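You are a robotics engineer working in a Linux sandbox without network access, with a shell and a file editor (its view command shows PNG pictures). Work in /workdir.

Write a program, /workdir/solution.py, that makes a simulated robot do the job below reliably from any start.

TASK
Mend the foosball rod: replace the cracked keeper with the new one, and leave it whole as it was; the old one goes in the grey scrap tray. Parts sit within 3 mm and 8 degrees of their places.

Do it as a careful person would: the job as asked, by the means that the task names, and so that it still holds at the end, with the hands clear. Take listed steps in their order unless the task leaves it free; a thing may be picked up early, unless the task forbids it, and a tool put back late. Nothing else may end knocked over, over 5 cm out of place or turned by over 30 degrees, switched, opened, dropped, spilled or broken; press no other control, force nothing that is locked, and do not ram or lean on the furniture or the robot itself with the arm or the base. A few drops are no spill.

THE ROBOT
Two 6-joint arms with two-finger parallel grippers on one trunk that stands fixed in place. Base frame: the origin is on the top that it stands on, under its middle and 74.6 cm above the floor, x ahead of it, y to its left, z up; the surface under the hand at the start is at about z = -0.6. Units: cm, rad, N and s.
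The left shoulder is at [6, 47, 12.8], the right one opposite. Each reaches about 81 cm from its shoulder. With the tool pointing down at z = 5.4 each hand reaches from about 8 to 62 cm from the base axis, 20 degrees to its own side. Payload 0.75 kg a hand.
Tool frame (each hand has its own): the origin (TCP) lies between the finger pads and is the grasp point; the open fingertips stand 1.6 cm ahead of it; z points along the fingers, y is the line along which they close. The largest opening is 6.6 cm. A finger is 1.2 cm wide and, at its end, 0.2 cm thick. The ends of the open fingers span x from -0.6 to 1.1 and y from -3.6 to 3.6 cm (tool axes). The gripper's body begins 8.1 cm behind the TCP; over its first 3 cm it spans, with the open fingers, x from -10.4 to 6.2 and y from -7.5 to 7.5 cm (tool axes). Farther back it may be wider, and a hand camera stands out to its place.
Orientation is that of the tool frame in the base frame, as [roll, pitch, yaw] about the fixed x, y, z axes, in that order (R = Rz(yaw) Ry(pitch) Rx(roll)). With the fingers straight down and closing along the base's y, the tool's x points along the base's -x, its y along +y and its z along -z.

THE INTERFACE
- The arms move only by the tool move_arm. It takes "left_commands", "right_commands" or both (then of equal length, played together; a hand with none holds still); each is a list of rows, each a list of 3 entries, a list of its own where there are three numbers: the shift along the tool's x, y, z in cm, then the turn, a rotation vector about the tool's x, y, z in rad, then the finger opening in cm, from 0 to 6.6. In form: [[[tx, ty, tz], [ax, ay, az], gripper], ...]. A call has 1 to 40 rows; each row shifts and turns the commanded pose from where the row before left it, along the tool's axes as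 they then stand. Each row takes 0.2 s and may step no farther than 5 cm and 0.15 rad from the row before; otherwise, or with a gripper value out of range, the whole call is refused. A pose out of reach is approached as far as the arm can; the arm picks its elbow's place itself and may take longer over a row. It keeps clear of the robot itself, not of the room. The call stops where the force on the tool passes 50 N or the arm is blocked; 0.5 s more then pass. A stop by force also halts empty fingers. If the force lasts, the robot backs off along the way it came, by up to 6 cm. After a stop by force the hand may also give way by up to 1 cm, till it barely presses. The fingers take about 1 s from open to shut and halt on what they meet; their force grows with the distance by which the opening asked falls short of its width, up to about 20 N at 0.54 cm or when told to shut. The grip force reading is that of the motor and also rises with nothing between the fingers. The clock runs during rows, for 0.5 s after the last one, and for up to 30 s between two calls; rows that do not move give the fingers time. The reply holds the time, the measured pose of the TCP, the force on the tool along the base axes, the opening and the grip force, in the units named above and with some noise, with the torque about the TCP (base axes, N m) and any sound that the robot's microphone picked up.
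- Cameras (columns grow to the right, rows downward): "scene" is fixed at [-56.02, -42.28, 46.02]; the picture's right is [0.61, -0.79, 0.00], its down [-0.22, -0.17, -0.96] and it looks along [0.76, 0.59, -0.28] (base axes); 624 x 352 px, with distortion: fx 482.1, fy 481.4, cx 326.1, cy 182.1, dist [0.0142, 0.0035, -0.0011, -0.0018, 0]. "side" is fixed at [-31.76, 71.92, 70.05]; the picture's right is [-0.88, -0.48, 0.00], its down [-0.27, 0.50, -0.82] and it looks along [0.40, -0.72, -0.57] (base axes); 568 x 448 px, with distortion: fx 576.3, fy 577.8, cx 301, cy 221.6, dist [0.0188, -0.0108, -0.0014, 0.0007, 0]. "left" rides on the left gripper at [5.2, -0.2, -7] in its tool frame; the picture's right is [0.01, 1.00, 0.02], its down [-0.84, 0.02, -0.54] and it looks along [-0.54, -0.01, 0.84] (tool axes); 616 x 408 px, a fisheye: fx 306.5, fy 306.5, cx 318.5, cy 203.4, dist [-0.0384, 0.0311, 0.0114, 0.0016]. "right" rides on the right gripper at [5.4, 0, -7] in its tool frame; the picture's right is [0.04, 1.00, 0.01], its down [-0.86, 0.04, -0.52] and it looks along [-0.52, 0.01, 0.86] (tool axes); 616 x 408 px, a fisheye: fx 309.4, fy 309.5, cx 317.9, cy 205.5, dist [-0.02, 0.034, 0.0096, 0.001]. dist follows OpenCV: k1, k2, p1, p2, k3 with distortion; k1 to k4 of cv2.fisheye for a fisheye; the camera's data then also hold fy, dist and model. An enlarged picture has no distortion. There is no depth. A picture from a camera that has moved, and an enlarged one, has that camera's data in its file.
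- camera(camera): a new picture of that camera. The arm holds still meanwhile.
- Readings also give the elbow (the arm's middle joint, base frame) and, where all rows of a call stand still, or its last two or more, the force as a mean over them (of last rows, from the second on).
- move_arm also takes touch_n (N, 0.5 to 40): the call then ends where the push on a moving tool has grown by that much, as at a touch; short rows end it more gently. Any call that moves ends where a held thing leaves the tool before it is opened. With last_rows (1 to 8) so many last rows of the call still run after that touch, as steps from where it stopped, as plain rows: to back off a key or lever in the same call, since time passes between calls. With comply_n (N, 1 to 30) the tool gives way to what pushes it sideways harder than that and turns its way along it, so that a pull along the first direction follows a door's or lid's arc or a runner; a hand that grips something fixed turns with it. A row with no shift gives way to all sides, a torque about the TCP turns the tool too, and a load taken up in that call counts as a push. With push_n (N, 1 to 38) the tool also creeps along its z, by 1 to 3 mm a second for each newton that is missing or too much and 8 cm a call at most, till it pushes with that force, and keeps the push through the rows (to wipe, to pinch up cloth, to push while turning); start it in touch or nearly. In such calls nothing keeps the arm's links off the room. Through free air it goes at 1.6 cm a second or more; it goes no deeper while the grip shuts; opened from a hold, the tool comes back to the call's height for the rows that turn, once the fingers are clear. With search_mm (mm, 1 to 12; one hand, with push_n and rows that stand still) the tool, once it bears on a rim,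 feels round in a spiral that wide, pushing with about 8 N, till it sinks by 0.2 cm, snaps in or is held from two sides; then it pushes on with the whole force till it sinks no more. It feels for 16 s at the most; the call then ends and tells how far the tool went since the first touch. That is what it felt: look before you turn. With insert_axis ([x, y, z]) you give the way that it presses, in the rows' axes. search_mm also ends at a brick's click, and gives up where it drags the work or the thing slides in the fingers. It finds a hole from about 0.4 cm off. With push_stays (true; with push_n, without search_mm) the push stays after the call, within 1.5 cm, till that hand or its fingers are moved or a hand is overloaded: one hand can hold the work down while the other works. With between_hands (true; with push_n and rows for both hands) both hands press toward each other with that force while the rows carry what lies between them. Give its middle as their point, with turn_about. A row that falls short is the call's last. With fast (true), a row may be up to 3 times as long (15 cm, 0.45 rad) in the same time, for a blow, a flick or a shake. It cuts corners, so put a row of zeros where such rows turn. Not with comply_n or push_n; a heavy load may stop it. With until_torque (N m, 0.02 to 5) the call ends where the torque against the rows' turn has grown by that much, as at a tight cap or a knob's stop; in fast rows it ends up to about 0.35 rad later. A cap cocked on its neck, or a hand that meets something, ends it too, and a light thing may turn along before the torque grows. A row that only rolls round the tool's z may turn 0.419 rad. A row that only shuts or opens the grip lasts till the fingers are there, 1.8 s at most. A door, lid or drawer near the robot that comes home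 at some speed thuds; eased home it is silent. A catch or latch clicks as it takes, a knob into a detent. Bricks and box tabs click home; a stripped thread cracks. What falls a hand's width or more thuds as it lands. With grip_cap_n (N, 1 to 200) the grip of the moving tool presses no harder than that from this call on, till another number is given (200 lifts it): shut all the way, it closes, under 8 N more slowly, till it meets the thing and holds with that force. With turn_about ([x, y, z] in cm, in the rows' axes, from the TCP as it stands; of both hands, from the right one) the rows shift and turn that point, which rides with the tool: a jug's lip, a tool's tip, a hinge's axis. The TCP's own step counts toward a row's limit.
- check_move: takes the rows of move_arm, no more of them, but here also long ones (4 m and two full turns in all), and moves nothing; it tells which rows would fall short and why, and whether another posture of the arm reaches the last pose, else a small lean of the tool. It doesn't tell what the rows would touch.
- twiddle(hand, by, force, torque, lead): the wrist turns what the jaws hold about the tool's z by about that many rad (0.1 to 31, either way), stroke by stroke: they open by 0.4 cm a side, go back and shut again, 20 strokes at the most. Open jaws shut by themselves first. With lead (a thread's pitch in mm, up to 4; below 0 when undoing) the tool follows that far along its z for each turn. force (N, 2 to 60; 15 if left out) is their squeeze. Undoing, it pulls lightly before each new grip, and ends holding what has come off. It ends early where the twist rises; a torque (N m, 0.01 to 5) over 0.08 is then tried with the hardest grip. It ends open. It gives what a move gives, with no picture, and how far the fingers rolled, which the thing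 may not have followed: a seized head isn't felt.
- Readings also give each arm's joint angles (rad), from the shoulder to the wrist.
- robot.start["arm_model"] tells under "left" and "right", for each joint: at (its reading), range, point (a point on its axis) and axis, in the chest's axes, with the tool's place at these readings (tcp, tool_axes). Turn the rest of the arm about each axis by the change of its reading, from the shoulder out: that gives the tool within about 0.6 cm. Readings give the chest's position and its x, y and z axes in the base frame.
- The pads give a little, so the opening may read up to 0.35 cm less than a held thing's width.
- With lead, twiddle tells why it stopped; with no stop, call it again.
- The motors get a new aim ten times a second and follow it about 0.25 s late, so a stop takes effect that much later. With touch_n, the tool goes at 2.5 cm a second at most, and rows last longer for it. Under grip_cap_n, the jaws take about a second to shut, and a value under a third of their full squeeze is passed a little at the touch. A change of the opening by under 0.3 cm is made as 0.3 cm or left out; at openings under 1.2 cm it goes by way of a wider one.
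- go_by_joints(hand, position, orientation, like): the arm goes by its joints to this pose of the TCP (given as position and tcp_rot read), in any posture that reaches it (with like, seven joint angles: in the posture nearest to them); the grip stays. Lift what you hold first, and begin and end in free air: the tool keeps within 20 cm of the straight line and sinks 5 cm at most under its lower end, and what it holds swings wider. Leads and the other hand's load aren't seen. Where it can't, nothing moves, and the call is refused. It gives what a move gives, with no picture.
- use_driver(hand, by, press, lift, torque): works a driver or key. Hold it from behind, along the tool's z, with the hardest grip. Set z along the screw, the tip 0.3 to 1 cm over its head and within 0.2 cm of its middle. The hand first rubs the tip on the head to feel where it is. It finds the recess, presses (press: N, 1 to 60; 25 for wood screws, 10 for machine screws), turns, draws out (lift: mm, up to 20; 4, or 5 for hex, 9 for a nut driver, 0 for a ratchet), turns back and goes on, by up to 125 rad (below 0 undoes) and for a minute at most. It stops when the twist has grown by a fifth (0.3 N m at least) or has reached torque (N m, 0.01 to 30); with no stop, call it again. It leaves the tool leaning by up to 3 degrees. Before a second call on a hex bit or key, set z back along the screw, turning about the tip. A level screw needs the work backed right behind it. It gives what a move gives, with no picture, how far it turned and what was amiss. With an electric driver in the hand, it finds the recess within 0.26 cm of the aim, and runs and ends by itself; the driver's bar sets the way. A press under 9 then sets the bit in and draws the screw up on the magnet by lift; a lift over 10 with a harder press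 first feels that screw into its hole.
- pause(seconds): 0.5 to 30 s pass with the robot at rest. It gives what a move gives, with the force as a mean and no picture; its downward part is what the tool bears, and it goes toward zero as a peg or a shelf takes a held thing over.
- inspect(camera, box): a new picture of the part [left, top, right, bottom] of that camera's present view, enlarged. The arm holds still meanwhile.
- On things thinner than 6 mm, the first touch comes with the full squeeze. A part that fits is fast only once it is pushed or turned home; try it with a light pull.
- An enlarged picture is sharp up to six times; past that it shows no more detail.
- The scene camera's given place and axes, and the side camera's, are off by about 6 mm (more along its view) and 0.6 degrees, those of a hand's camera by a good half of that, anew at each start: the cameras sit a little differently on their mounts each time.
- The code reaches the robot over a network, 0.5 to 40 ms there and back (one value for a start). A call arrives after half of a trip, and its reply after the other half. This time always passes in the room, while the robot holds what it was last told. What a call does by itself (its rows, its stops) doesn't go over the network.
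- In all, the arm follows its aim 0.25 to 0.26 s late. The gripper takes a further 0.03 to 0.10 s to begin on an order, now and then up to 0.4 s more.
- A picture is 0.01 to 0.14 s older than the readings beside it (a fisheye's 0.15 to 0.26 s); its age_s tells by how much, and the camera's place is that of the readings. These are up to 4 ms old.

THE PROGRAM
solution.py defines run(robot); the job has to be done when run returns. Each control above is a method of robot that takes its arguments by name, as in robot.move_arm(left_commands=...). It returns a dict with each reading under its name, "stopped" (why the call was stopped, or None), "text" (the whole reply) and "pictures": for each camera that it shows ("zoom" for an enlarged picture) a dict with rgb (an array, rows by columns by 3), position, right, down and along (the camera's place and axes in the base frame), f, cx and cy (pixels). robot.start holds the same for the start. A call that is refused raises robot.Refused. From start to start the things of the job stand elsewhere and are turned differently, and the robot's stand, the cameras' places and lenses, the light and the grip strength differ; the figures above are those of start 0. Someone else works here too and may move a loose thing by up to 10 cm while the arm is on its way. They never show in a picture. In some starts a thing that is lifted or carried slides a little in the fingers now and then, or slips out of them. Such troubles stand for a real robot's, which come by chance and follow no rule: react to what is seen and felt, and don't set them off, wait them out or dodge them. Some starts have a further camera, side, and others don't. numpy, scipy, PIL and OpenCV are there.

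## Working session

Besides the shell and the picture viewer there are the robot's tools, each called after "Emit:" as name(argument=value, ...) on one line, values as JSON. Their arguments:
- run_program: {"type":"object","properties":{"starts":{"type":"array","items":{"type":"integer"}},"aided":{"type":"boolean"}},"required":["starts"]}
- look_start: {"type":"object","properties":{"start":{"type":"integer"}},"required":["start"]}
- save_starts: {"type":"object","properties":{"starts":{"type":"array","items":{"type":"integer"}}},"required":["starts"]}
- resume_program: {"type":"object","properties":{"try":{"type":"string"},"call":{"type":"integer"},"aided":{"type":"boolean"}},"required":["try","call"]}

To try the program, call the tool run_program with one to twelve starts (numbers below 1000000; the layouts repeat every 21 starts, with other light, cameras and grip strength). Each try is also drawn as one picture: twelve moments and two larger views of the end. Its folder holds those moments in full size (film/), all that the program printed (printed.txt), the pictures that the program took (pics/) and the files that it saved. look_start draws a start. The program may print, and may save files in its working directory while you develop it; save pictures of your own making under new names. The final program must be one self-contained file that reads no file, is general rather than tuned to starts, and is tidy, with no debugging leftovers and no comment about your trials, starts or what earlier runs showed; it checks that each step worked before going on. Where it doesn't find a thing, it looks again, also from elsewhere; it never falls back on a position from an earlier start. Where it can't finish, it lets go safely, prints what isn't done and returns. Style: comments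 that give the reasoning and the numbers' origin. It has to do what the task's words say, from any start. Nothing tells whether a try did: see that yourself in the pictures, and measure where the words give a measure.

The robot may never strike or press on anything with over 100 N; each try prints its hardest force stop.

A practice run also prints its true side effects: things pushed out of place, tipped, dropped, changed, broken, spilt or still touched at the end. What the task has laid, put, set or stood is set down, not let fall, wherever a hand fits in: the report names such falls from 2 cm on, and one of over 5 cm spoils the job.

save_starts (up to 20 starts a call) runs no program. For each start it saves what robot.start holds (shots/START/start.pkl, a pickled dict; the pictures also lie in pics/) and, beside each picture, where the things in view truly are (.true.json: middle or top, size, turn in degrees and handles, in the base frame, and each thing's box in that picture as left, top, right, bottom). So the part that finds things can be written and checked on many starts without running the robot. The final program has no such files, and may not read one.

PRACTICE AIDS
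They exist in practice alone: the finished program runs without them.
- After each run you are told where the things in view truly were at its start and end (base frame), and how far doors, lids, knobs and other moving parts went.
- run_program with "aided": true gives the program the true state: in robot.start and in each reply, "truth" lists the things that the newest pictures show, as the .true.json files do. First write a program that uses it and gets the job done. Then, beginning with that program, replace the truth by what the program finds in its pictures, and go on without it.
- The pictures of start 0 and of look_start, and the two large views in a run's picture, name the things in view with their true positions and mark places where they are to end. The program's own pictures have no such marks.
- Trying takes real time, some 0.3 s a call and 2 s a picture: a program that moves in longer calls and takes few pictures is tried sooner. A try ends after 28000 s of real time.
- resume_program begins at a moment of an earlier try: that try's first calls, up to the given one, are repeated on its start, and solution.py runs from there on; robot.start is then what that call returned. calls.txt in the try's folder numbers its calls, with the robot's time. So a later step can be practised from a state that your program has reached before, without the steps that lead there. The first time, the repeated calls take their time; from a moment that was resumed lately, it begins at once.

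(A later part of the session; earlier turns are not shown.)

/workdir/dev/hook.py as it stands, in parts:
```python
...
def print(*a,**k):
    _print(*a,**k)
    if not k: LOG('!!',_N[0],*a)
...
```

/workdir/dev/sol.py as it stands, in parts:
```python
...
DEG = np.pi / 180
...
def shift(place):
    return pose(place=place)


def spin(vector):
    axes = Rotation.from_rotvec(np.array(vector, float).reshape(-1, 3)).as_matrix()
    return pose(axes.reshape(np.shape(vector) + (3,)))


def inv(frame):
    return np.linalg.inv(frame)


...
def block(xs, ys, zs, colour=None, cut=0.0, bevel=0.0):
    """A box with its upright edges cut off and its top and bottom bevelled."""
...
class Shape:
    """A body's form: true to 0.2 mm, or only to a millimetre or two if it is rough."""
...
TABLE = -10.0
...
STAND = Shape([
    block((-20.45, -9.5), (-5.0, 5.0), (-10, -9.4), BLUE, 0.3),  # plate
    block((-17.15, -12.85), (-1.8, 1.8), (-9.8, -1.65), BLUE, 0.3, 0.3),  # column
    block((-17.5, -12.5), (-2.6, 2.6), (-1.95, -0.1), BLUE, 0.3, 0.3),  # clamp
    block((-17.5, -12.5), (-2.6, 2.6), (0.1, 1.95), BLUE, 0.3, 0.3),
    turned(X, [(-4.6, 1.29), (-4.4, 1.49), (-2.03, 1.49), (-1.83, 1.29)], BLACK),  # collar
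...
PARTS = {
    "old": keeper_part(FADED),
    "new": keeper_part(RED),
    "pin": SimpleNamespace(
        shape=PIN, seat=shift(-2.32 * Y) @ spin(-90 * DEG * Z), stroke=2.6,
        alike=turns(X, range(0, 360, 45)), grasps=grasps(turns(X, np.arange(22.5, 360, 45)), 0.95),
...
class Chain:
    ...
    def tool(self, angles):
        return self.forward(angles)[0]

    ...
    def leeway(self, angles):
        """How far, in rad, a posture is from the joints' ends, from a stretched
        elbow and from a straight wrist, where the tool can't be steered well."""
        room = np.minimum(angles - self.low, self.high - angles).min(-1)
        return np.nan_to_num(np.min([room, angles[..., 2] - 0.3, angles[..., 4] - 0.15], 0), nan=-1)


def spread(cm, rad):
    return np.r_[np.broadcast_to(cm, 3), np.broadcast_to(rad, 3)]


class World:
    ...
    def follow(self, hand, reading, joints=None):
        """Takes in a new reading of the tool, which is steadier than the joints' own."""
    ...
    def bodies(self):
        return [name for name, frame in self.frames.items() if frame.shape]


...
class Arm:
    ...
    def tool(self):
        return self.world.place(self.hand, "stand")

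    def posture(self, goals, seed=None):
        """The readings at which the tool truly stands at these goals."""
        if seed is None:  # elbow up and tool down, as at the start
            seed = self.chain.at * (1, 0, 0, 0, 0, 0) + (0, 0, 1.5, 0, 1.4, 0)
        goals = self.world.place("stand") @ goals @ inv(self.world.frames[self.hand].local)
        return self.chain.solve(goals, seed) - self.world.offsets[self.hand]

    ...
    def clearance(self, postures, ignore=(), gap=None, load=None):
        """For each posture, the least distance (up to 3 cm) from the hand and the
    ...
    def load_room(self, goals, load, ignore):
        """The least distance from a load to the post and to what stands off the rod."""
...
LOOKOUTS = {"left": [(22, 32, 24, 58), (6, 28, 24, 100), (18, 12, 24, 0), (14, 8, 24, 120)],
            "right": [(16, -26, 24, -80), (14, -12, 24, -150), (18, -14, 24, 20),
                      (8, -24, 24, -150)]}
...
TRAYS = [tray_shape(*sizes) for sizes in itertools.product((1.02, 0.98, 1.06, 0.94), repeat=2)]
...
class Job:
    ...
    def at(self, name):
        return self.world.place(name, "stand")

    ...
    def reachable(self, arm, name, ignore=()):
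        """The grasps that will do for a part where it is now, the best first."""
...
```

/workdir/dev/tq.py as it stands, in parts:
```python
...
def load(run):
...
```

Emit:
run_program(starts=[12,4,15], aided=true)

```text
start 12: the program ran to its end; ended at 256 s after 265 calls; force stops 0; side effects: none; picture: runs/013_start12/film.png
truly, at the start (base frame, cm): new keeper middle [11.9, -20.7, 5.7], turned -77.0 degrees; yellow lock pin middle [8.4, -2.2, 9.2], turned -104.0 degrees; black end bumper middle [6.2, -14.6, 9.2], turned 76.0 degrees; cracked keeper middle [9.4, -2.4, 7.1], turned -104.0 degrees; grey scrap tray top [0.2, 17.8, -0.4], turned -97.0 degrees; leaflet middle [36.4, -11.6, 12.5], turned -111.0 degrees; figure holder middle [-0.3, -12.1, 0.9], turned 64.0 degrees; grey scrap tray middle [0.2, 17.8, 1.1], turned -97.0 degrees
truly, at the end (base frame, cm): new keeper middle [-7.8, -12.7, 5.7], turned -74.0 degrees; yellow lock pin middle [8.4, -2.2, 9.2], turned -104.0 degrees; black end bumper middle [-2.2, -23.5, 0.8], turned 165.0 degrees; cracked keeper middle [9.4, -2.4, 7.1], turned -104.0 degrees; grey scrap tray top [0.2, 17.8, -0.4], turned -97.0 degrees; leaflet middle [36.4, -11.6, 12.5], turned -111.0 degrees; figure holder middle [-0.3, -12.1, 0.9], turned 64.0 degrees; grey scrap tray middle [0.2, 17.8, 1.1], turned -97.0 degrees
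Setback: there is no room to take the lock pin.
Setback: there is no room to take the lock pin.
Setback: there is no room to take the lock pin.
Setback: there is no room to take the lock pin.
Setback: there is no room to take the lock pin.
Not done: the pin out, the cracked keeper off, the cracked keeper in the tray, the new keeper on, the pin in, the bumper on

start 4: the program ran to its end; ended at 129 s after 160 calls; force stops 0; side effects: fb pin is still touched; picture: runs/013_start4/film.png
truly, at the start (base frame, cm): new keeper middle [23.7, -7.5, 5.9], turned -54.0 degrees; yellow lock pin middle [19.6, -1.0, 9.4], turned -94.0 degrees; black end bumper middle [19.7, -13.6, 9.4], turned 86.0 degrees; cracked keeper middle [20.6, -1.1, 7.3], turned -94.0 degrees; grey scrap tray top [9.0, 17.2, -0.2], turned -95.0 degrees; leaflet middle [41.2, 8.8, 12.6], turned -95.0 degrees; figure holder middle [13.2, -11.0, 1.1], turned -53.0 degrees; grey scrap tray middle [9.0, 17.2, 1.2], turned -95.0 degrees
truly, at the end (base frame, cm): new keeper middle [23.7, -7.5, 5.9], turned -54.0 degrees; yellow lock pin middle [15.9, -1.7, 12.0], turned -96.0 degrees; black end bumper middle [12.7, -22.3, 1.0], turned -144.0 degrees; cracked keeper middle [20.6, -1.1, 7.3], turned -93.0 degrees; grey scrap tray top [9.0, 17.2, -0.2], turned -95.0 degrees; figure holder middle [13.2, -11.0, 1.1], turned -53.0 degrees; grey scrap tray middle [9.0, 17.2, 1.2], turned -95.0 degrees; leaflet middle [41.2, 8.8, 12.6], turned -95.0 degrees
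Setback: the lock pin doesn't show where it was.
Setback: the new keeper can't be taken where it lies.
Setback: the new keeper can't be taken where it lies.
Setback: the new keeper can't be taken where it lies.
Setback: the new keeper can't be taken where it lies.
Setback: the new keeper can't be taken where it lies.
Not done: the cracked keeper off, the cracked keeper in the tray, the new keeper on, the pin in, the bumper on
Setback: there is no place to put the lock pin down.

start 15: the program ran to its end; ended at 391 s after 386 calls; force stops 0; side effects: none; picture: runs/013_start15/film.png
truly, at the start (base frame, cm): new keeper middle [26.6, -12.2, 5.8], turned 6.0 degrees; yellow lock pin middle [18.0, -1.4, 9.3], turned -94.0 degrees; black end bumper middle [18.2, -14.0, 9.3], turned 86.0 degrees; cracked keeper middle [19.0, -1.5, 7.2], turned -94.0 degrees; leaflet middle [50.1, 7.6, 12.5], turned -88.0 degrees; figure holder middle [6.1, -18.2, 1.0], turned -109.0 degrees; grey scrap tray middle [4.9, 17.3, 0.9], turned -93.0 degrees
truly, at the end (base frame, cm): new keeper middle [19.0, -1.5, 7.2], turned -93.0 degrees; yellow lock pin middle [18.0, -1.5, 9.3], turned -93.0 degrees; black end bumper middle [18.2, -14.0, 9.3], turned 176.0 degrees; cracked keeper middle [5.2, 17.1, 1.4], turned -83.0 degrees; figure holder middle [6.1, -18.2, 1.0], turned -109.0 degrees; grey scrap tray middle [4.9, 18.2, 0.9], turned -93.0 degrees; leaflet middle [50.1, 7.6, 12.5], turned -88.0 degrees
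Setback: there is no place to put the lock pin down.
[]
```

```bash
cd /workdir && export OMP_NUM_THREADS=1 && cat > tools/lg.sh <<'E'
#!/bin/bash
# lg.sh RUN from to [all]
awk -v a=$2 -v b=$3 '/^[0-9]/{n=$1} n>=a&&n<=b' /workdir/runs/$1/log.txt | { if [ -z "$4" ]; then grep -v "pic \|  #"; else cat; fi; } | sed -E 's/ +/ /g; s/\[ /[/g; s/ \]/]/g; s/\. / /g; s/\.\]/]/g; s/[a-z_]+>([a-z_]+>[a-z_]+)/\1/; s/[a-z_]+>([a-z_]+>[a-z_]+)/\1/' | cut -c1-${W:-150}
E
chmod +x tools/lg.sh; tools/lg.sh 013_start4 0 112; tools/lg.sh 013_start4 75 88 all
```

```text
1 t7 l retire>travel 32 p [22.12 32.05 14.59] F [4 -5 3] g 6.6 0.1
3 t13 r retire>travel 27 p [16.02 -26.09 14.68] F [3 6 4] g 6.6 0.1
 => find new [6.21 3.5 -1.37 0.1 0.01 39.26]
 => find tray [-17.74 -12.59 -9.57 -0.22 -0.91 -0.28]
 => stayed new [6.21 3.51 -1.38 -0.12 -0.09 39.46]
37 t27 r take>grip 4 p [26.64 -1.95 14.81] F [-5 2 4] g 4.81 0.0
38 t29 r take>travel 11 p [14.32 -0.22 7.07] F [-0 1 4] g 4.81 0.1
 => stayed new [6.21 3.5 -1.37 -0.15 -0.1 39.31]
43 t31 r take>settle 2 p [14.33 0.06 7.09] F [-5 1 -0] g 4.81 0.1
45 t32 r take>settle 4 p [13.38 0.11 4.07] F [-1 0 4] g 4.81 0.0
47 t34 r take>settle 4 p [12.58 0.03 0.54] F [-1 1 4] g 4.81 0.0
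49 t35 r take>grip 4 p [12.61 0.01 0.41] F [2 -0 7] g 3.02 29.8
 => check_hold bumper [0.06 -0 0.04 0.32 -0.26 -0.12] hand [0.1 -0.01 0.36] x [0.96 0 -0.26]
51 t37 r take_off>slide 4 p [12.62 -0 0.42] F [-3 1 5] g 3.02 30.1
52 t38 r take_off>slide 4 p [12.61 -0.02 0.42] F [-10 1 0] g 3.02 29.6
53 t39 r take_off>slide 4 p [12.9 -0.01 0.35] F [-5 -0 9] g 3.02 29.6 heard: pop
54 t41 r take_off>slide 4 p [13.24 0.01 0.34] F [-10 -1 8] g 3.02 29.3
55 t42 r take_off>slide 4 p [13.87 0.04 0.36] F [-10 -0 8] g 3.02 29.6
56 t43 r take_off>slide 4 p [15.27 0.34 -0.22] F [-3 1 0] g 2.99 30.0
57 t45 r slide>relax 6 p [15.4 0.3 -0.24] F [1 -1 0] g 2.99 29.6
 => check_hold bumper [2.81 0.27 -0.59 -0.1 -1.16 0.18] hand [0.08 -0.01 0.34] x [0.98 0 -0.22]
61 t47 r take_off>lift 5 p [15.4 0.22 2.58] F [-0 -1 -6] g 2.99 29.7
 => check_hold bumper [2.84 0.2 2.22 -0.13 -1.67 0.85] hand [0.09 -0.01 0.33] x [0.98 -0 -0.22]
63 t50 r carry>travel 13 p [21.34 -6.3 -4.79] F [-7 3 -1] g 2.99 29.9
 => check_hold bumper [8.73 -6.37 -5.16 0.66 -0.05 39.35] hand [0.08 -0.01 0.35] x [0.97 0 -0.23]
67 t52 r steer>settle 3 p [21.4 -6.42 -7.5] F [-1 -0 4] g 2.99 30.0
68 t53 r touch_down>slide 4 p [21.66 -6.43 -7.85] F [1 1 2] g 2.99 30.0
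69 t54 r touch_down>slide 4 p [21.76 -6.52 -8.06] F [3 1 20] g 2.99 29.7
70 t56 r touch_down>slide>relax 6 p [21.79 -6.52 -8.05] F [2 0 2] g 2.99 30.3
71 t57 r let_go>grip 4 p [21.82 -6.5 -8.06] F [0 0 1] g 4.5 0.0
72 t60 r park>let_go 10 p [23.08 -5.52 -1.44] F [-1 1 -6] g 4.5 0.1
 => let_go bumper [9.1 -6.4 -8.39 -1.06 -1.12 40.41]
 => stayed new [6.21 3.5 -1.35 -0.1 -0.11 39.56]
79 t64 r retire>travel 12 p [25.06 -1.55 14.52] F [-0 0 -5] g 4.5 0.0
80 t65 l take>grip 4 p [-33.29 -1.08 14.7] F [4 4 3] g 3.41 0.1
81 t72 l take>travel 32 p [2.95 -6.3 5.58] F [-17 0 -3] g 3.41 0.2
 => stayed new [6.21 3.49 -1.35 -0.07 -0.03 39.59]
86 t74 l take>settle 2 p [2.61 -6.22 6.87] F [19 -0 3] g 3.41 0.1
!! 87 Setback: the lock pin doesn't show where it was.
88 t75 l recover>relax 6 p [2.64 -6.18 6.49] F [6 0 -1] g 3.41 0.1
89 t82 l retire>travel 32 p [-33.59 -0.27 14.45] F [4 4 4] g 3.41 0.0
90 t84 r recover>relax 6 p [25.04 -1.55 14.46] F [-1 1 -3] g 4.5 0.1
 => stayed new [6.21 3.49 -1.35 -0.12 -0.08 39.44]
94 t86 l take>grip 4 p [-33.59 -0.27 14.45] F [4 4 4] g 3.41 0.1
95 t93 l take>travel 32 p [2.7 -6.19 5.35] F [-17 0 -3] g 3.41 0.1
 => stayed new [6.21 3.5 -1.35 -0.07 -0.05 39.51]
100 t94 l take>settle 2 p [2.68 -6.12 6.53] F [1 -0 -5] g 3.41 0.1
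102 t96 l take>settle 4 p [1.48 -4.53 3.55] F [16 -1 1] g 3.41 0.1
104 t97 l take>settle 4 p [0.33 -2.57 0.96] F [15 1 0] g 3.41 0.0
106 t99 l take>grip 4 p [0.33 -2.56 0.93] F [17 1 0] g 1.64 29.7
 => check_hold pin [0.02 -0.03 0.03 -0.01 0.44 -0.46] hand [0.32 -0 0.95] x [0.87 0.01 -0.49]
108 t100 l take_off>slide 4 p [0.36 -2.56 0.93] F [-2 6 -1] g 1.64 30.0
109 t102 l take_off>slide 4 p [0.37 -2.56 0.93] F [-8 9 -2] g 1.64 29.9
110 t103 l take_off>slide 4 p [0.37 -2.56 0.94] F [-12 13 -4] g 1.64 30.0
111 t104 l take_off>slide 4 p [0.38 -2.7 0.91] F [4 17 -0] g 1.64 30.0
112 t106 l take_off>slide 4 p [1.04 -6.36 0.68] F [4 4 0] g 1.66 29.6 heard: pop
75 pic side park>let_go
 #132 si bumper99 c97 n 100 d [-0.06 0.02 -0] [-0.4 0 -0.1] s 0.15
 => let_go bumper [9.1 -6.4 -8.39 -1.06 -1.12 40.41]
76 pic right make_room>stayed
77 pic scene make_room>stayed
 #133 sc stand73 old93 pin98 c84 n 180 d [-0 0 -0] [0 0 -0] s 0.07
 #134 sc new93 c81 n 71 d [-0 0 -0] [-0 -0 0.3] s 0.3
78 pic side make_room>stayed
 #135 si stand75 old95 pin96 c81 n 183 d [-0 0 -0] [-0 0 -0] s 0.11
 #136 si new77 c74 n 56 d [0 -0 -0.01] [-0 0 -0] s 0.12
 => stayed new [6.21 3.5 -1.35 -0.1 -0.11 39.56]
79 t64 r retire>travel 12 p [25.06 -1.55 14.52] F [-0 0 -5] g 4.5 0.0
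80 t65 l take>grip 4 p [-33.29 -1.08 14.7] F [4 4 3] g 3.41 0.1
81 t72 l take>travel 32 p [2.95 -6.3 5.58] F [-17 0 -3] g 3.41 0.2
82 pic left take_off>take
 #137 le stand82 old96 c82 n 232 d [-0.12 0.38 0.34] [-0.2 0.4 0.2] s 0.39
 #138 le pin100 c99 n 61 d [0.01 -0 -0] [-0 0 -0] s 0.05
83 pic left take>stayed
 #139 le stand81 old97 pin100 c85 n 292 d [0 -0 0] [-0 0 -0] s 0.04
 #140 le new90 c81 n 59 d [-0.01 -0 -0] [-0.1 -0.1 0.2] s 0.3
84 pic scene take>stayed
 #141 sc new96 c82 n 57 d [0.01 0 -0] [0 0 -0.1] s 0.07
85 pic side take>stayed
 #142 si new90 c79 n 77 d [0 -0 -0] [0 0 -0] s 0.12
 => stayed new [6.21 3.49 -1.35 -0.07 -0.03 39.59]
86 t74 l take>settle 2 p [2.61 -6.22 6.87] F [19 -0 3] g 3.41 0.1
87 pic left take_off>take
 #143 le stand50 old54 c70 n 230 d [-0.03 -0.01 0.01] [0 0 0] s 0.03
 #144 le old51 c66 n 97 d [-0.03 -0 -0] [-0 0 0] s 0.03
 #145 le pin39 c71 n 68 d [-0.01 0 0] [0 -0 -0] s 0.03
!! 87 Setback: the lock pin doesn't show where it was.
88 t75 l recover>relax 6 p [2.64 -6.18 6.49] F [6 0 -1] g 3.41 0.1
```

```bash
cd /workdir/dev && export OMP_NUM_THREADS=1 && cat > plan.py <<'E'
"""fake(start): a Job with the true places, no robot"""
import pickle,json,glob,sys
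from sol import *
np.set_printoptions(precision=2,suppress=True,linewidth=200)
def truth(n):
    T={}
    for f in glob.glob(f'/workdir/shots/{n}/pics/*.true.json'):
        t=json.load(open(f));t=t if isinstance(t,list) else t.get('things',t)
        for x in t:
            if 'centre' in x or 'middle' in x: T[x['name']]=x
    return T
def fake(n):
    s=pickle.load(open(f'/workdir/shots/{n}/start.pkl','rb'));T=truth(n)
    if 'cracked keeper' not in T: return None
    job=Job(SimpleNamespace(start=s));w=job.world;P=lambda k,dz:shift(np.array(T[k]['centre'])+dz*Z)@spin(T[k]['yaw']*DEG*Z)
    S=P('cracked keeper',2.08);w.put('stand',None,S,spread(0,0),STAND)
    for k in ('old','pin','bumper'): w.frames[k].shape=PARTS[k].shape
    w.put('new','stand',inv(S)@P('new keeper',2.08),spread(0,0),PARTS['new'].shape)
    w.put('tray','stand',inv(S)@(P('grey scrap tray',-1.75) if 'grey scrap tray' in T else shift((1,18,S[2,3]-10))@spin(-95*DEG*Z)),spread(0,0),TRAYS[0])
    foot=max(8,job.at('new')[1,3]+2.5);w.put("leaflet","stand",shift((0,foot,TABLE))@spin(-27*DEG*X),spread(0,0),Shape([block((-30,30),(0,20),(3,30))]))
    for a in job.arms:
        x,y,z,h=LOOKOUTS[a.hand][0];put(job,a,inv(S)@shift((x,y,z))@spin(h*DEG*Z)@spin(np.pi*X))
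    return job
def put(job,a,tool):
    q=a.posture(tool);job.world.follow(a.hand,a.chain.tool(q),q)
def d(T): return f'z{T[:3,2].round(1)} x{T[:3,0].round(1)}'.replace('  ',' ').replace('[ ','[').replace(' ]',']')
E
cat > x7.py <<'E'
from plan import *
job=fake(12);a=job.left;G,m=job.reachable(a,'pin');seat=PARTS['pin'].seat
for g,mm in zip(G,m):
    P=seat@shift(np.outer((0,1.6,3.2),X))@g;q=a.posture(P);B=set(job.world.bodies())
    print(d(seat@g),'%.2f'%mm,a.chain.leeway(q).min().round(2),{b:a.clearance(q,B-{b},2.7).round(1).tolist() for b in ('post','old','stand')},a.clearance(q,B-{'post'},1.7)[2].round(1),a.load_room(P,('pin',inv(g)),()))
E
python3 x7.py
```

```text
z[0.4 0.3 -0.9] x[0.1 -1. -0.2] 0.13 0.57 {'post': [0.1, -0.2, -0.9], 'old': [0.3, 1.8, 3.0], 'stand': [0.2, 1.7, 3.0]} -0.9 [2.84 1.72 0.57]
```

```bash
cd /workdir/dev && export OMP_NUM_THREADS=1 && cat > x7.py <<'E'
from plan import *
for n in (12,8,17):
 job=fake(n);seat=PARTS['pin'].seat
 for a in job.arms[:1]:
  for lean,tilt,flip in itertools.product((-22.5,22.5,67.5),(0,7.5,15,22.5),(0,180)):
    g=shift(.25*X)@spin(lean*DEG*X)@spin(tilt*DEG*Y)@spin(flip*DEG*Z)@spin(np.pi*X)@shift((-.2,0,-.95))
    P=seat@shift(np.outer((0,1.6,3.1),X))@g;P=np.concatenate([P,[P[0]@shift(-7*Z)]]);q=a.posture(P);B=set(job.world.bodies())
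    if np.isnan(q).any(): continue
    c=a.clearance(q,B-{'post'},1.8);o=a.clearance(q,{'post','pin'},3.3).min()
    if c.min()>-1 and o>-.3: print(n,a.hand,lean,tilt,flip,a.chain.leeway(q).min().round(2),'post',c.round(1),'rest %.2f'%o)
E
python3 x7.py
```

```text
12 left 22.5 0 0 0.63 post [1.7 0.8 0.4 3. ] rest -0.10
12 left 22.5 0 180 0.63 post [0.6 0.6 0.  3. ] rest -0.04
12 left 22.5 7.5 0 0.59 post [ 0.8  0.1 -0.1  3. ] rest 0.13
12 left 22.5 7.5 180 0.59 post [-0.1  0.1 -0.5  2.8] rest 0.19
12 left 67.5 15 0 -0.73 post [1.9 1.3 0.  3. ] rest 0.24
12 left 67.5 15 180 -0.02 post [1.7 0.9 0.  3. ] rest 0.37
12 left 67.5 22.5 0 -0.8 post [ 1.5  0.9 -0.2  3. ] rest 0.63
12 left 67.5 22.5 180 0.36 post [ 1.3  0.5 -0.4  3. ] rest 0.32
8 left 22.5 0 0 0.63 post [3.  2.8 1.7 3. ] rest -0.10
8 left 22.5 0 180 0.63 post [2.1 2.1 1.4 3. ] rest -0.04
8 left 22.5 7.5 0 0.58 post [2.8 2.  1.2 3. ] rest 0.13
8 left 22.5 7.5 180 0.58 post [1.3 1.6 0.9 3. ] rest 0.19
8 left 22.5 15 0 0.56 post [2.  1.3 0.4 3. ] rest 0.39
8 left 22.5 15 180 0.56 post [0.9 1.1 0.1 3. ] rest 0.34
8 left 22.5 22.5 0 0.57 post [ 1.1  0.4 -0.8  1.9] rest 0.54
8 left 67.5 15 0 -0.73 post [3.  2.3 1.5 3. ] rest 0.24
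8 left 67.5 15 180 -0.06 post [3.  2.3 1.6 3. ] rest 0.37
8 left 67.5 22.5 0 -0.79 post [3.  2.1 1.4 3. ] rest 0.63
8 left 67.5 22.5 180 0.28 post [2.9 2.1 1.4 3. ] rest 0.32
17 left 22.5 0 0 0.6 post [3.  2.3 1.4 3. ] rest -0.10
17 left 22.5 0 180 0.6 post [1.4 1.3 1.1 3. ] rest -0.04
17 left 22.5 7.5 0 0.57 post [2.3 1.4 0.9 3. ] rest 0.13
17 left 22.5 7.5 180 0.57 post [0.8 0.8 0.6 3. ] rest 0.19
17 left 22.5 15 0 0.57 post [ 1.5  0.8 -0.   3. ] rest 0.39
17 left 22.5 15 180 0.57 post [ 0.3  0.6 -0.4  3. ] rest 0.34
17 left 67.5 15 0 -0.76 post [2.9 1.8 1.2 3. ] rest 0.24
17 left 67.5 15 180 0.1 post [2.8 1.8 1.2 3. ] rest 0.37
17 left 67.5 22.5 0 -0.84 post [2.5 1.6 1.1 3. ] rest 0.63
17 left 67.5 22.5 180 0.45 post [2.4 1.5 0.8 3. ] rest 0.32
```

```bash
cd /workdir/dev && export OMP_NUM_THREADS=1 && python3 - <<'E'
from sol import *
import pickle
np.set_printoptions(precision=2,suppress=True,linewidth=200)
s,R=pickle.load(open('../runs/013_start4/replies.pkl','rb'))
for n in range(81,89):
    k,a,o=R[n-1];print(n,k,o.get('clock'),o.get('left_position'),o.get('left_joint angles'),[(p['position'],p.get('age_s')) for p in o['pictures'].values()][:1])
print(R[86][2]['text'],R[86][2].keys())
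E
cd ..; tools/lg.sh 013_start15 115 386 | grep -v "take>\|stayed\|retire" | awk 'NR<12||NR>22' | cut -c1-110
```

```text
81 move_arm 72.1 [13.32, -4.15, 14.66] [1.639, 0.918, 0.0, 0.527, -0.642, 2.014, 1.286] []
82 inspect None None None [(array([ 5.06, -5.8 , 17.52]), 0.203)]
83 inspect None None None [(array([ 5.06, -5.8 , 17.52]), 0.197)]
84 inspect None None None [(array([-25.85, -29.01,  78.26]), 0.107)]
85 inspect None None None [(array([-59.56, -68.18, 132.61]), 0.079)]
86 move_arm 73.5 [13.82, -3.8, 16.3] [1.63, 0.887, 0.0, 0.531, -0.648, 2.023, 1.276] []
87 inspect None None None [(array([ 5.55, -5.47, 19.18]), 0.209)]
88 move_arm 75.3 [13.86, -3.84, 15.92] [1.63, 0.885, 0.0, 0.545, -0.646, 2.011, 1.283] []
1.13 times; it has an f, cx and cy of its own dict_keys(['stopped', 'text', '1.13 times; it has an f, cx and cy of its own', 'truth', 'pictures'])
 => check_hold new [10.21 8.23 -1.35 0.19 -0.22 -80.05] hand [0.05 -0.02 -1.17] x [-0 1 -0.01]
123 t114 r shift_aside>lift 5 p [10.36 8.2 0.29] F [-0 1 -5] g 3.54 29.6
 => check_hold new [10.27 8.19 1.43 0.26 -0.5 -80.06] hand [0.04 -0.02 -1.17] x [-0 1 -0.01]
125 t122 r shift_aside>park>carry>travel 38 p [17.91 9.96 3.96] F [-7 4 -0] g 3.54 30.3
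126 t129 r shift_aside>park>carry>travel 31 p [23 9.99 0.63] F [-0 0 3] g 3.54 30.5
 => check_hold new [22.99 10.04 1.75 0.2 0.52 0.32] hand [0.03 -0.02 -1.15] x [-0 1 -0.01]
130 t130 r shift_aside>park>steer>settle 3 p [22.94 9.87 -1.96] F [-1 1 2] g 3.54 30.4
131 t132 r shift_aside>park>touch_down>slide 4 p [23.12 9.69 -2.42] F [-0 0 3] g 3.54 29.7
132 t133 r shift_aside>park>touch_down>slide 4 p [23.09 9.68 -2.43] F [3 -2 20] g 3.54 30.0
133 t135 r shift_aside>park>touch_down>slide>relax 6 p [23.09 9.68 -2.43] F [2 -1 7] g 3.54 29.7
134 t136 r shift_aside>park>let_go>grip 4 p [23.09 9.68 -2.43] F [1 -1 1] g 5.03 0.0
160 t164 r take_off>slide 4 p [4.37 0.05 0.61] F [-12 -5 6] g 2.75 30.0
161 t165 r take_off>slide 4 p [5.23 0.07 0.61] F [-12 -5 8] g 2.75 29.6
162 t166 r take_off>slide 4 p [5.93 0.05 0.64] F [-11 -5 5] g 2.75 30.0
163 t168 r take_off>slide 4 p [6.54 0.03 0.61] F [-14 -4 6] g 2.75 30.0
164 t169 r take_off>slide 4 p [7.31 0.05 0.61] F [-13 -6 6] g 2.75 29.6
165 t170 r take_off>slide 4 p [7.96 0.04 0.63] F [-14 -5 6] g 2.75 29.9
166 t172 r take_off>slide 4 p [8.82 0.03 0.61] F [-13 -6 7] g 2.75 29.5
167 t173 r take_off>slide 4 p [9.44 0.05 0.62] F [-13 -6 7] g 2.75 29.9
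168 t174 r take_off>slide 4 p [10.2 0.06 0.62] F [-13 -6 9] g 2.75 30.5
169 t176 r take_off>slide 4 p [10.99 0.06 0.64] F [-10 -5 7] g 2.75 29.9
170 t177 r take_off>slide 4 p [11.64 0.05 0.67] F [-11 -6 7] g 2.75 30.2
171 t178 r take_off>slide 4 p [12.35 0.04 0.66] F [-12 -6 7] g 2.75 29.8
172 t180 r take_off>slide 4 p [13.06 0.05 0.65] F [-11 -6 6] g 2.75 30.5
173 t181 r take_off>slide 4 p [13.71 0.04 0.67] F [-11 -6 8] g 2.75 30.3
174 t182 r take_off>slide 4 p [15.24 0.75 0.14] F [-4 1 0] g 2.75 30.5
175 t184 r slide>relax 6 p [15.29 0.74 0.13] F [0 -0 -0] g 2.75 29.5
 => check_hold old [15.66 0.74 -0.41 -1.59 -5.54 -0.67] hand [0.38 0.01 0.48] x [0.98 -0 -0.18]
179 t186 r take_off>lift 5 p [15.27 0.69 3.16] F [-1 0 -6] g 2.75 29.8
 => check_hold old [15.61 0.69 2.65 -1.79 -5.38 -0.69] hand [0.38 0.01 0.47] x [0.98 -0 -0.18]
184 t194 r carry>travel 37 p [-21.28 -15.66 3.28] F [1 0 2] g 2.75 29.7
 => check_hold old [-21.24 -15.7 2.67 -2.23 28.51 10.57] hand [0.38 0.01 0.47] x [0.98 -0 -0.18]
192 t196 r scrap_old>settle 2 p [-21.24 -15.98 3.88] F [-19 -1 -1] g 2.75 30.3
193 t197 r scrap_old>settle 4 p [-21.36 -16 -0.41] F [-2 -0 2] g 2.75 30.0
194 t201 r scrap_old 14 p [-16.11 -14.8 -6.2] F [-2 -0 4] g 2.79 30.1
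195 t202 r touch_down>slide 4 p [-16.09 -14.76 -6.39] F [-2 -0 9] g 2.75 29.6
196 t203 r touch_down>slide 4 p [-16.1 -14.76 -6.39] F [7 -0 12] g 2.75 30.0
197 t205 r slide>relax 6 p [-16.09 -14.78 -6.39] F [3 -0 3] g 2.75 30.4
198 t207 r let_go>grip 4 p [-16.01 -14.81 -6.4] F [1 -0 1] g 4.28 0.0
199 t209 r scrap_old>let_go 10 p [-11.31 -13.87 -1.22] F [-10 -1 -3] g 4.28 0.0
 => let_go old [-15.66 -14.63 -7.86 -8.58 89.73 8.52]
 => check_hold new [23.12 9.85 -1.28 -1.16 -0.05 0.11] hand [0.25 -0 0.58] x [0.97 -0.01 -0.26]
221 t230 r fetch>lift 5 p [23.11 9.85 2.2] F [-0 2 -6] g 2.75 29.9
 => check_hold new [23.23 9.9 1.56 -1.34 -0 0.17] hand [0.25 -0 0.58] x [0.97 -0.01 -0.26]
223 t232 r carry>travel 10 p [15.25 0.14 3.65] F [6 -2 -2] g 2.75 29.8
 => check_hold new [15.37 0.16 3 0.59 -0.56 -0.09] hand [0.26 -0 0.58] x [0.97 -0 -0.26]
227 t234 r steer>settle 4 p [15.08 -0.03 0.85] F [-0 -1 3] g 2.75 30.0
228 t235 r steer>settle 2 p [15.1 -0.04 0.66] F [-0 -1 3] g 2.75 30.1
 => check_hold new [15.23 0.02 -0.01 0.11 0.31 -0.09] hand [0.26 -0 0.57] x [0.96 -0 -0.26]
232 t236 r put_on>thread 3 p [14.66 -0.04 0.5] F [6 -1 -2] g 2.75 30.0
233 t237 r put_on>thread 3 p [14.53 0.02 0.56] F [18 -4 2] g 2.75 30.5
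234 t239 r thread>slide 4 p [14.44 0.04 0.64] F [17 -2 2] g 2.75 30.0
235 t240 r thread>slide 4 p [14.44 0.04 0.64] F [21 -3 3] g 2.75 30.4
236 t242 r slide>relax 6 p [14.43 0.02 0.65] F [11 -1 5] g 2.75 30.4
 => check_hold new [14.57 0.07 0.03 0.56 0.17 0.26] hand [0.26 -0 0.57] x [0.97 -0 -0.25]
238 t243 r thread>slide 4 p [14.42 0.02 0.65] F [8 -2 1] g 2.75 30.9
239 t245 r thread>slide 4 p [14.43 -0 0.64] F [5 -2 7] g 2.75 29.7
240 t246 r thread>slide 4 p [14.63 0.19 0.55] F [-2 -0 1] g 2.75 29.9
241 t247 r thread>slide 4 p [15.21 0.2 0.18] F [-3 1 0] g 2.75 29.7
242 t249 r slide>relax 6 p [15.06 0.13 0.2] F [1 -1 -1] g 2.75 30.3
243 t250 r steer>settle 2 p [14.68 0.05 0.57] F [-7 3 -2] g 2.75 30.3
244 t251 r steer>settle 2 p [15.01 -0.15 0.63] F [-8 2 -2] g 2.75 30.1
245 t252 r steer>settle 2 p [15.21 -0.04 0.63] F [6 -3 -3] g 2.75 30.4
246 t253 r steer>settle 2 p [15.09 0.11 0.62] F [1 -1 2] g 2.75 29.4
 => check_hold new [15.23 0.14 -0.02 0.37 0.04 -0.1] hand [0.26 -0 0.58] x [0.97 -0 -0.25]
250 t254 r put_on>thread 3 p [14.6 -0.16 0.64] F [6 -2 -2] g 2.75 30.1
251 t255 r put_on>thread 3 p [14.19 0 0.67] F [7 -2 -1] g 2.75 29.7
252 t257 r thread>slide 4 p [13.98 0.01 0.78] F [6 -2 -2] g 2.75 30.1
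253 t258 r thread>slide 4 p [13.71 -0 0.79] F [9 -1 -5] g 2.75 30.0
254 t259 r thread>slide 4 p [13.36 -0.06 0.77] F [10 -2 -7] g 2.75 29.8
255 t261 r slide>relax 6 p [13.36 -0.06 0.77] F [2 -1 -9] g 2.75 29.9
 => check_hold new [13.48 -0.01 0.14 0.4 0.67 0.4] hand [0.26 -0 0.57] x [0.97 -0.01 -0.25]
257 t262 r press>slide 4 p [13.33 -0.05 0.77] F [8 -1 -5] g 2.75 30.5
258 t264 r press>slide 4 p [13.1 -0.08 0.76] F [8 -1 -5] g 2.75 30.3
259 t265 r press>slide 4 p [12.62 -0.09 0.75] F [9 -2 -6] g 2.75 30.0
260 t266 r press>slide 4 p [12.01 -0.09 0.75] F [11 -1 -9] g 2.75 30.4
261 t268 r press>slide 4 p [11.27 -0.1 0.73] F [8 1 -8] g 2.75 30.0
262 t269 r press>slide 4 p [10.57 -0.09 0.74] F [12 1 -7] g 2.75 29.8
263 t270 r press>slide 4 p [9.88 -0.07 0.7] F [12 2 -8] g 2.75 30.2
264 t272 r press>slide 4 p [9.25 -0.09 0.72] F [12 2 -5] g 2.75 29.8
265 t273 r press>slide 4 p [8.46 -0.1 0.72] F [11 4 -9] g 2.75 30.5
266 t274 r press>slide 4 p [7.87 -0.12 0.71] F [12 4 -6] g 2.75 29.4
267 t276 r press>slide 4 p [7.24 -0.11 0.73] F [12 6 -7] g 2.75 30.1
268 t277 r press>slide 4 p [6.43 -0.11 0.72] F [13 5 -7] g 2.75 30.3
269 t278 r press>slide 4 p [5.81 -0.11 0.72] F [13 5 -7] g 2.75 30.6
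270 t280 r press>slide 4 p [5.15 -0.11 0.72] F [13 6 -4] g 2.75 30.4
271 t281 r press>slide 4 p [4.44 -0.11 0.72] F [14 5 -9] g 2.75 30.1
272 t282 r press>slide 4 p [3.74 -0.12 0.71] F [13 6 -6] g 2.75 30.3
273 t284 r press>slide 4 p [2.96 -0.1 0.71] F [14 6 -5] g 2.75 29.6
274 t285 r press>slide 4 p [2.13 -0.1 0.71] F [13 5 -9] g 2.75 29.9
275 t286 r press>slide 4 p [1.62 -0.12 0.72] F [16 5 -4] g 2.75 30.6
276 t288 r press>slide 4 p [0.93 -0.12 0.7] F [14 5 -8] g 2.75 29.9
277 t289 r press>slide 4 p [0.19 -0.11 0.69] F [14 5 -5] g 2.75 29.8
278 t290 r press>slide 4 p [-0.02 -0.1 0.73] F [32 3 -2] g 2.75 30.0
279 t292 r slide>relax 6 p [-0.02 -0.11 0.74] F [10 -2 -2] g 2.75 30.3
 => check_hold new [-0.01 -0.06 0.08 1.77 1.42 0.36] hand [0.2 0.01 0.6] x [0.94 0 -0.34]
281 t294 r let_go>grip 4 p [-0.14 -0.09 0.84] F [5 -1 0] g 4.28 0.0
282 t296 r put_on>let_go 10 p [2.36 -0.22 7.31] F [-1 -0 -5] g 4.28 0.0
 => let_go new [0.02 -0.07 -0.01 2.23 -0.24 0.03]
!! 288 Setback: there is no place to put the lock pin down.
289 t299 l recover>relax 6 p [-33.71 1.93 14.79] F [4 4 3] g 1.63 29.9
290 t300 r recover>relax 6 p [2.35 -0.21 7.32] F [2 -0 -4] g 4.28 0.1
 => check_hold pin [-4.32 -33.93 13.99 12.49 -78.01 -84.56] hand [0.26 -0 0.84] x [0.85 0 -0.52]
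293 t312 l carry>travel 35 p [0.38 -5.97 3.02] F [3 -0 3] g 1.63 30.2
 => check_hold pin [3.46 0.07 2.24 -1.16 0.42 -0.75] hand [0.27 -0 0.83] x [0.85 0 -0.52]
297 t313 l steer>settle 3 p [0.33 -5.55 0.78] F [3 0 3] g 1.63 29.8
 => check_hold pin [3.02 0.05 0.02 -0.05 0.11 0.35] hand [0.27 -0 0.84] x [0.86 0 -0.52]
301 t315 l put_on>thread 3 p [0.26 -5.17 0.66] F [15 -1 -0] g 1.63 29.7
302 t316 l put_on>thread 3 p [0.27 -4.75 0.63] F [9 -1 -2] g 1.63 30.3
303 t317 l thread>slide 4 p [0.29 -4.07 0.82] F [12 -1 -1] g 1.63 30.0
304 t318 l thread>slide 4 p [0.38 -4 0.81] F [8 -2 -1] g 1.63 29.5
305 t320 l thread>slide 4 p [0.39 -3.99 0.81] F [12 -4 -1] g 1.63 29.6
306 t321 l thread>slide 4 p [0.39 -3.97 0.83] F [6 -4 -3] g 1.63 30.5
307 t322 l thread>slide 4 p [0.38 -3.97 0.83] F [-4 -5 -4] g 1.63 30.1
308 t324 l thread>slide 4 p [0.38 -3.96 0.83] F [-6 -7 -4] g 1.63 30.2
309 t325 l thread>slide 4 p [0.38 -3.97 0.83] F [8 -9 -1] g 1.63 30.1
310 t326 l thread>slide 4 p [0.39 -3.88 0.84] F [0 -9 -2] g 1.63 30.4
311 t328 l slide>relax 6 p [0.42 -3.89 0.85] F [4 -2 -2] g 1.63 30.1
 => check_hold pin [1.38 0.13 0.02 1.12 0.4 0.8] hand [0.27 -0 0.83] x [0.86 0 -0.52]
313 t330 l press>slide 4 p [0.41 -3.87 0.81] F [1 -6 -2] g 1.63 30.0
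314 t331 l press>slide 4 p [0.32 -3.33 0.87] F [-4 -5 -9] g 1.63 30.2
315 t332 l press>slide 4 p [0.33 -3.22 0.86] F [1 -9 -3] g 1.63 30.1
316 t334 l press>slide 4 p [0.33 -3.1 0.83] F [-2 -13 -3] g 1.63 29.5
317 t335 l press>slide 4 p [0.34 -2.81 0.87] F [10 -15 3] g 1.63 30.5
318 t336 l press>slide 4 p [0.3 -2.58 0.85] F [-6 -18 -5] g 1.63 29.5 heard: snap
319 t338 l slide>relax 6 p [0.42 -2.57 0.87] F [10 -2 4] g 1.63 30.4
 => check_hold pin [0.09 0.13 0.05 1.99 0.05 1.75] hand [0.28 -0 0.82] x [0.86 0 -0.51]
321 t340 l let_go>grip 4 p [0.41 -2.54 0.87] F [4 -0 -0] g 3.54 0.0
322 t342 l put_on>let_go 10 p [2.64 -5.77 6.76] F [-18 1 -4] g 3.54 0.1
 => let_go pin [0 0.06 0.02 1.81 -0.33 0.9]
 => check_hold bumper [13.66 -6.21 -8.36 -0.86 -0.44 19.49] hand [0.23 0.01 0.43] x [0.97 0 -0.26]
340 t361 r fetch>lift 5 p [26.34 -6.29 -5.19] F [-0 1 -6] g 3.06 30.1
 => check_hold bumper [13.91 -6.21 -5.71 -1.22 -1.3 19.23] hand [0.22 0.01 0.44] x [0.97 0 -0.26]
342 t364 r carry>travel 11 p [15.2 -0.17 3.35] F [6 -2 -3] g 3.06 29.8
 => check_hold bumper [2.79 -0.15 2.89 -0.25 -0.17 0.58] hand [0.22 0 0.44] x [0.97 0 -0.26]
346 t365 r steer>settle 3 p [14.75 0 0.75] F [-0 1 4] g 3.06 29.9
347 t366 r steer>settle 2 p [15.08 0 0.39] F [-7 2 0] g 3.06 29.2
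348 t367 r steer>settle 2 p [15.06 0.01 0.44] F [-7 3 -1] g 3.06 29.5
 => check_hold bumper [2.64 0.03 -0.05 0.32 0.43 -0.11] hand [0.22 0 0.44] x [0.97 0 -0.26]
352 t369 r put_on>thread 3 p [14.55 -0.05 0.45] F [6 -1 -2] g 3.06 29.9
353 t370 r put_on>thread 3 p [14.18 -0.04 0.44] F [10 -2 0] g 3.06 30.1
354 t371 r thread>slide 4 p [13.82 -0.03 0.56] F [8 -2 -1] g 3.06 30.0
355 t372 r thread>slide 4 p [13.35 -0.04 0.57] F [9 -1 -6] g 3.06 30.0
356 t374 r thread>slide 4 p [13.1 -0.07 0.58] F [10 -1 -6] g 3.06 29.8
357 t376 r slide>relax 6 p [13.11 -0.07 0.58] F [5 -1 -5] g 3.06 30.1
 => check_hold bumper [0.65 -0.03 0.07 0.36 -0.06 0.23] hand [0.22 0 0.44] x [0.96 0 -0.27]
359 t377 r press>slide 4 p [13.1 -0.07 0.58] F [8 -1 -5] g 3.06 29.8
360 t378 r press>slide 4 p [12.88 -0.06 0.57] F [10 -2 -8] g 3.06 30.3
361 t380 r press>slide 4 p [12.55 -0.05 0.61] F [14 -1 -5] g 3.06 29.8
362 t381 r press>slide 4 p [12.44 -0.04 0.56] F [27 -2 -5] g 3.06 30.1 heard: snap
363 t383 r slide>relax 6 p [12.44 -0.05 0.56] F [5 -1 -4] g 3.06 29.9
 => check_hold bumper [-0 -0.04 0.02 0.22 -0.42 0.07] hand [0.22 0 0.45] x [0.96 0 -0.28]
365 t384 r let_go>grip 4 p [12.24 -0.07 0.74] F [5 -2 -2] g 4.56 0.1
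366 t387 r put_on>let_go 10 p [14.04 -0.07 7.44] F [-1 -0 -4] g 4.56 0.0
 => let_go bumper [0.04 -0.02 0.03 -0.6 -0.44 -0.1]
!! 386 []
cpu 26.166411141
```

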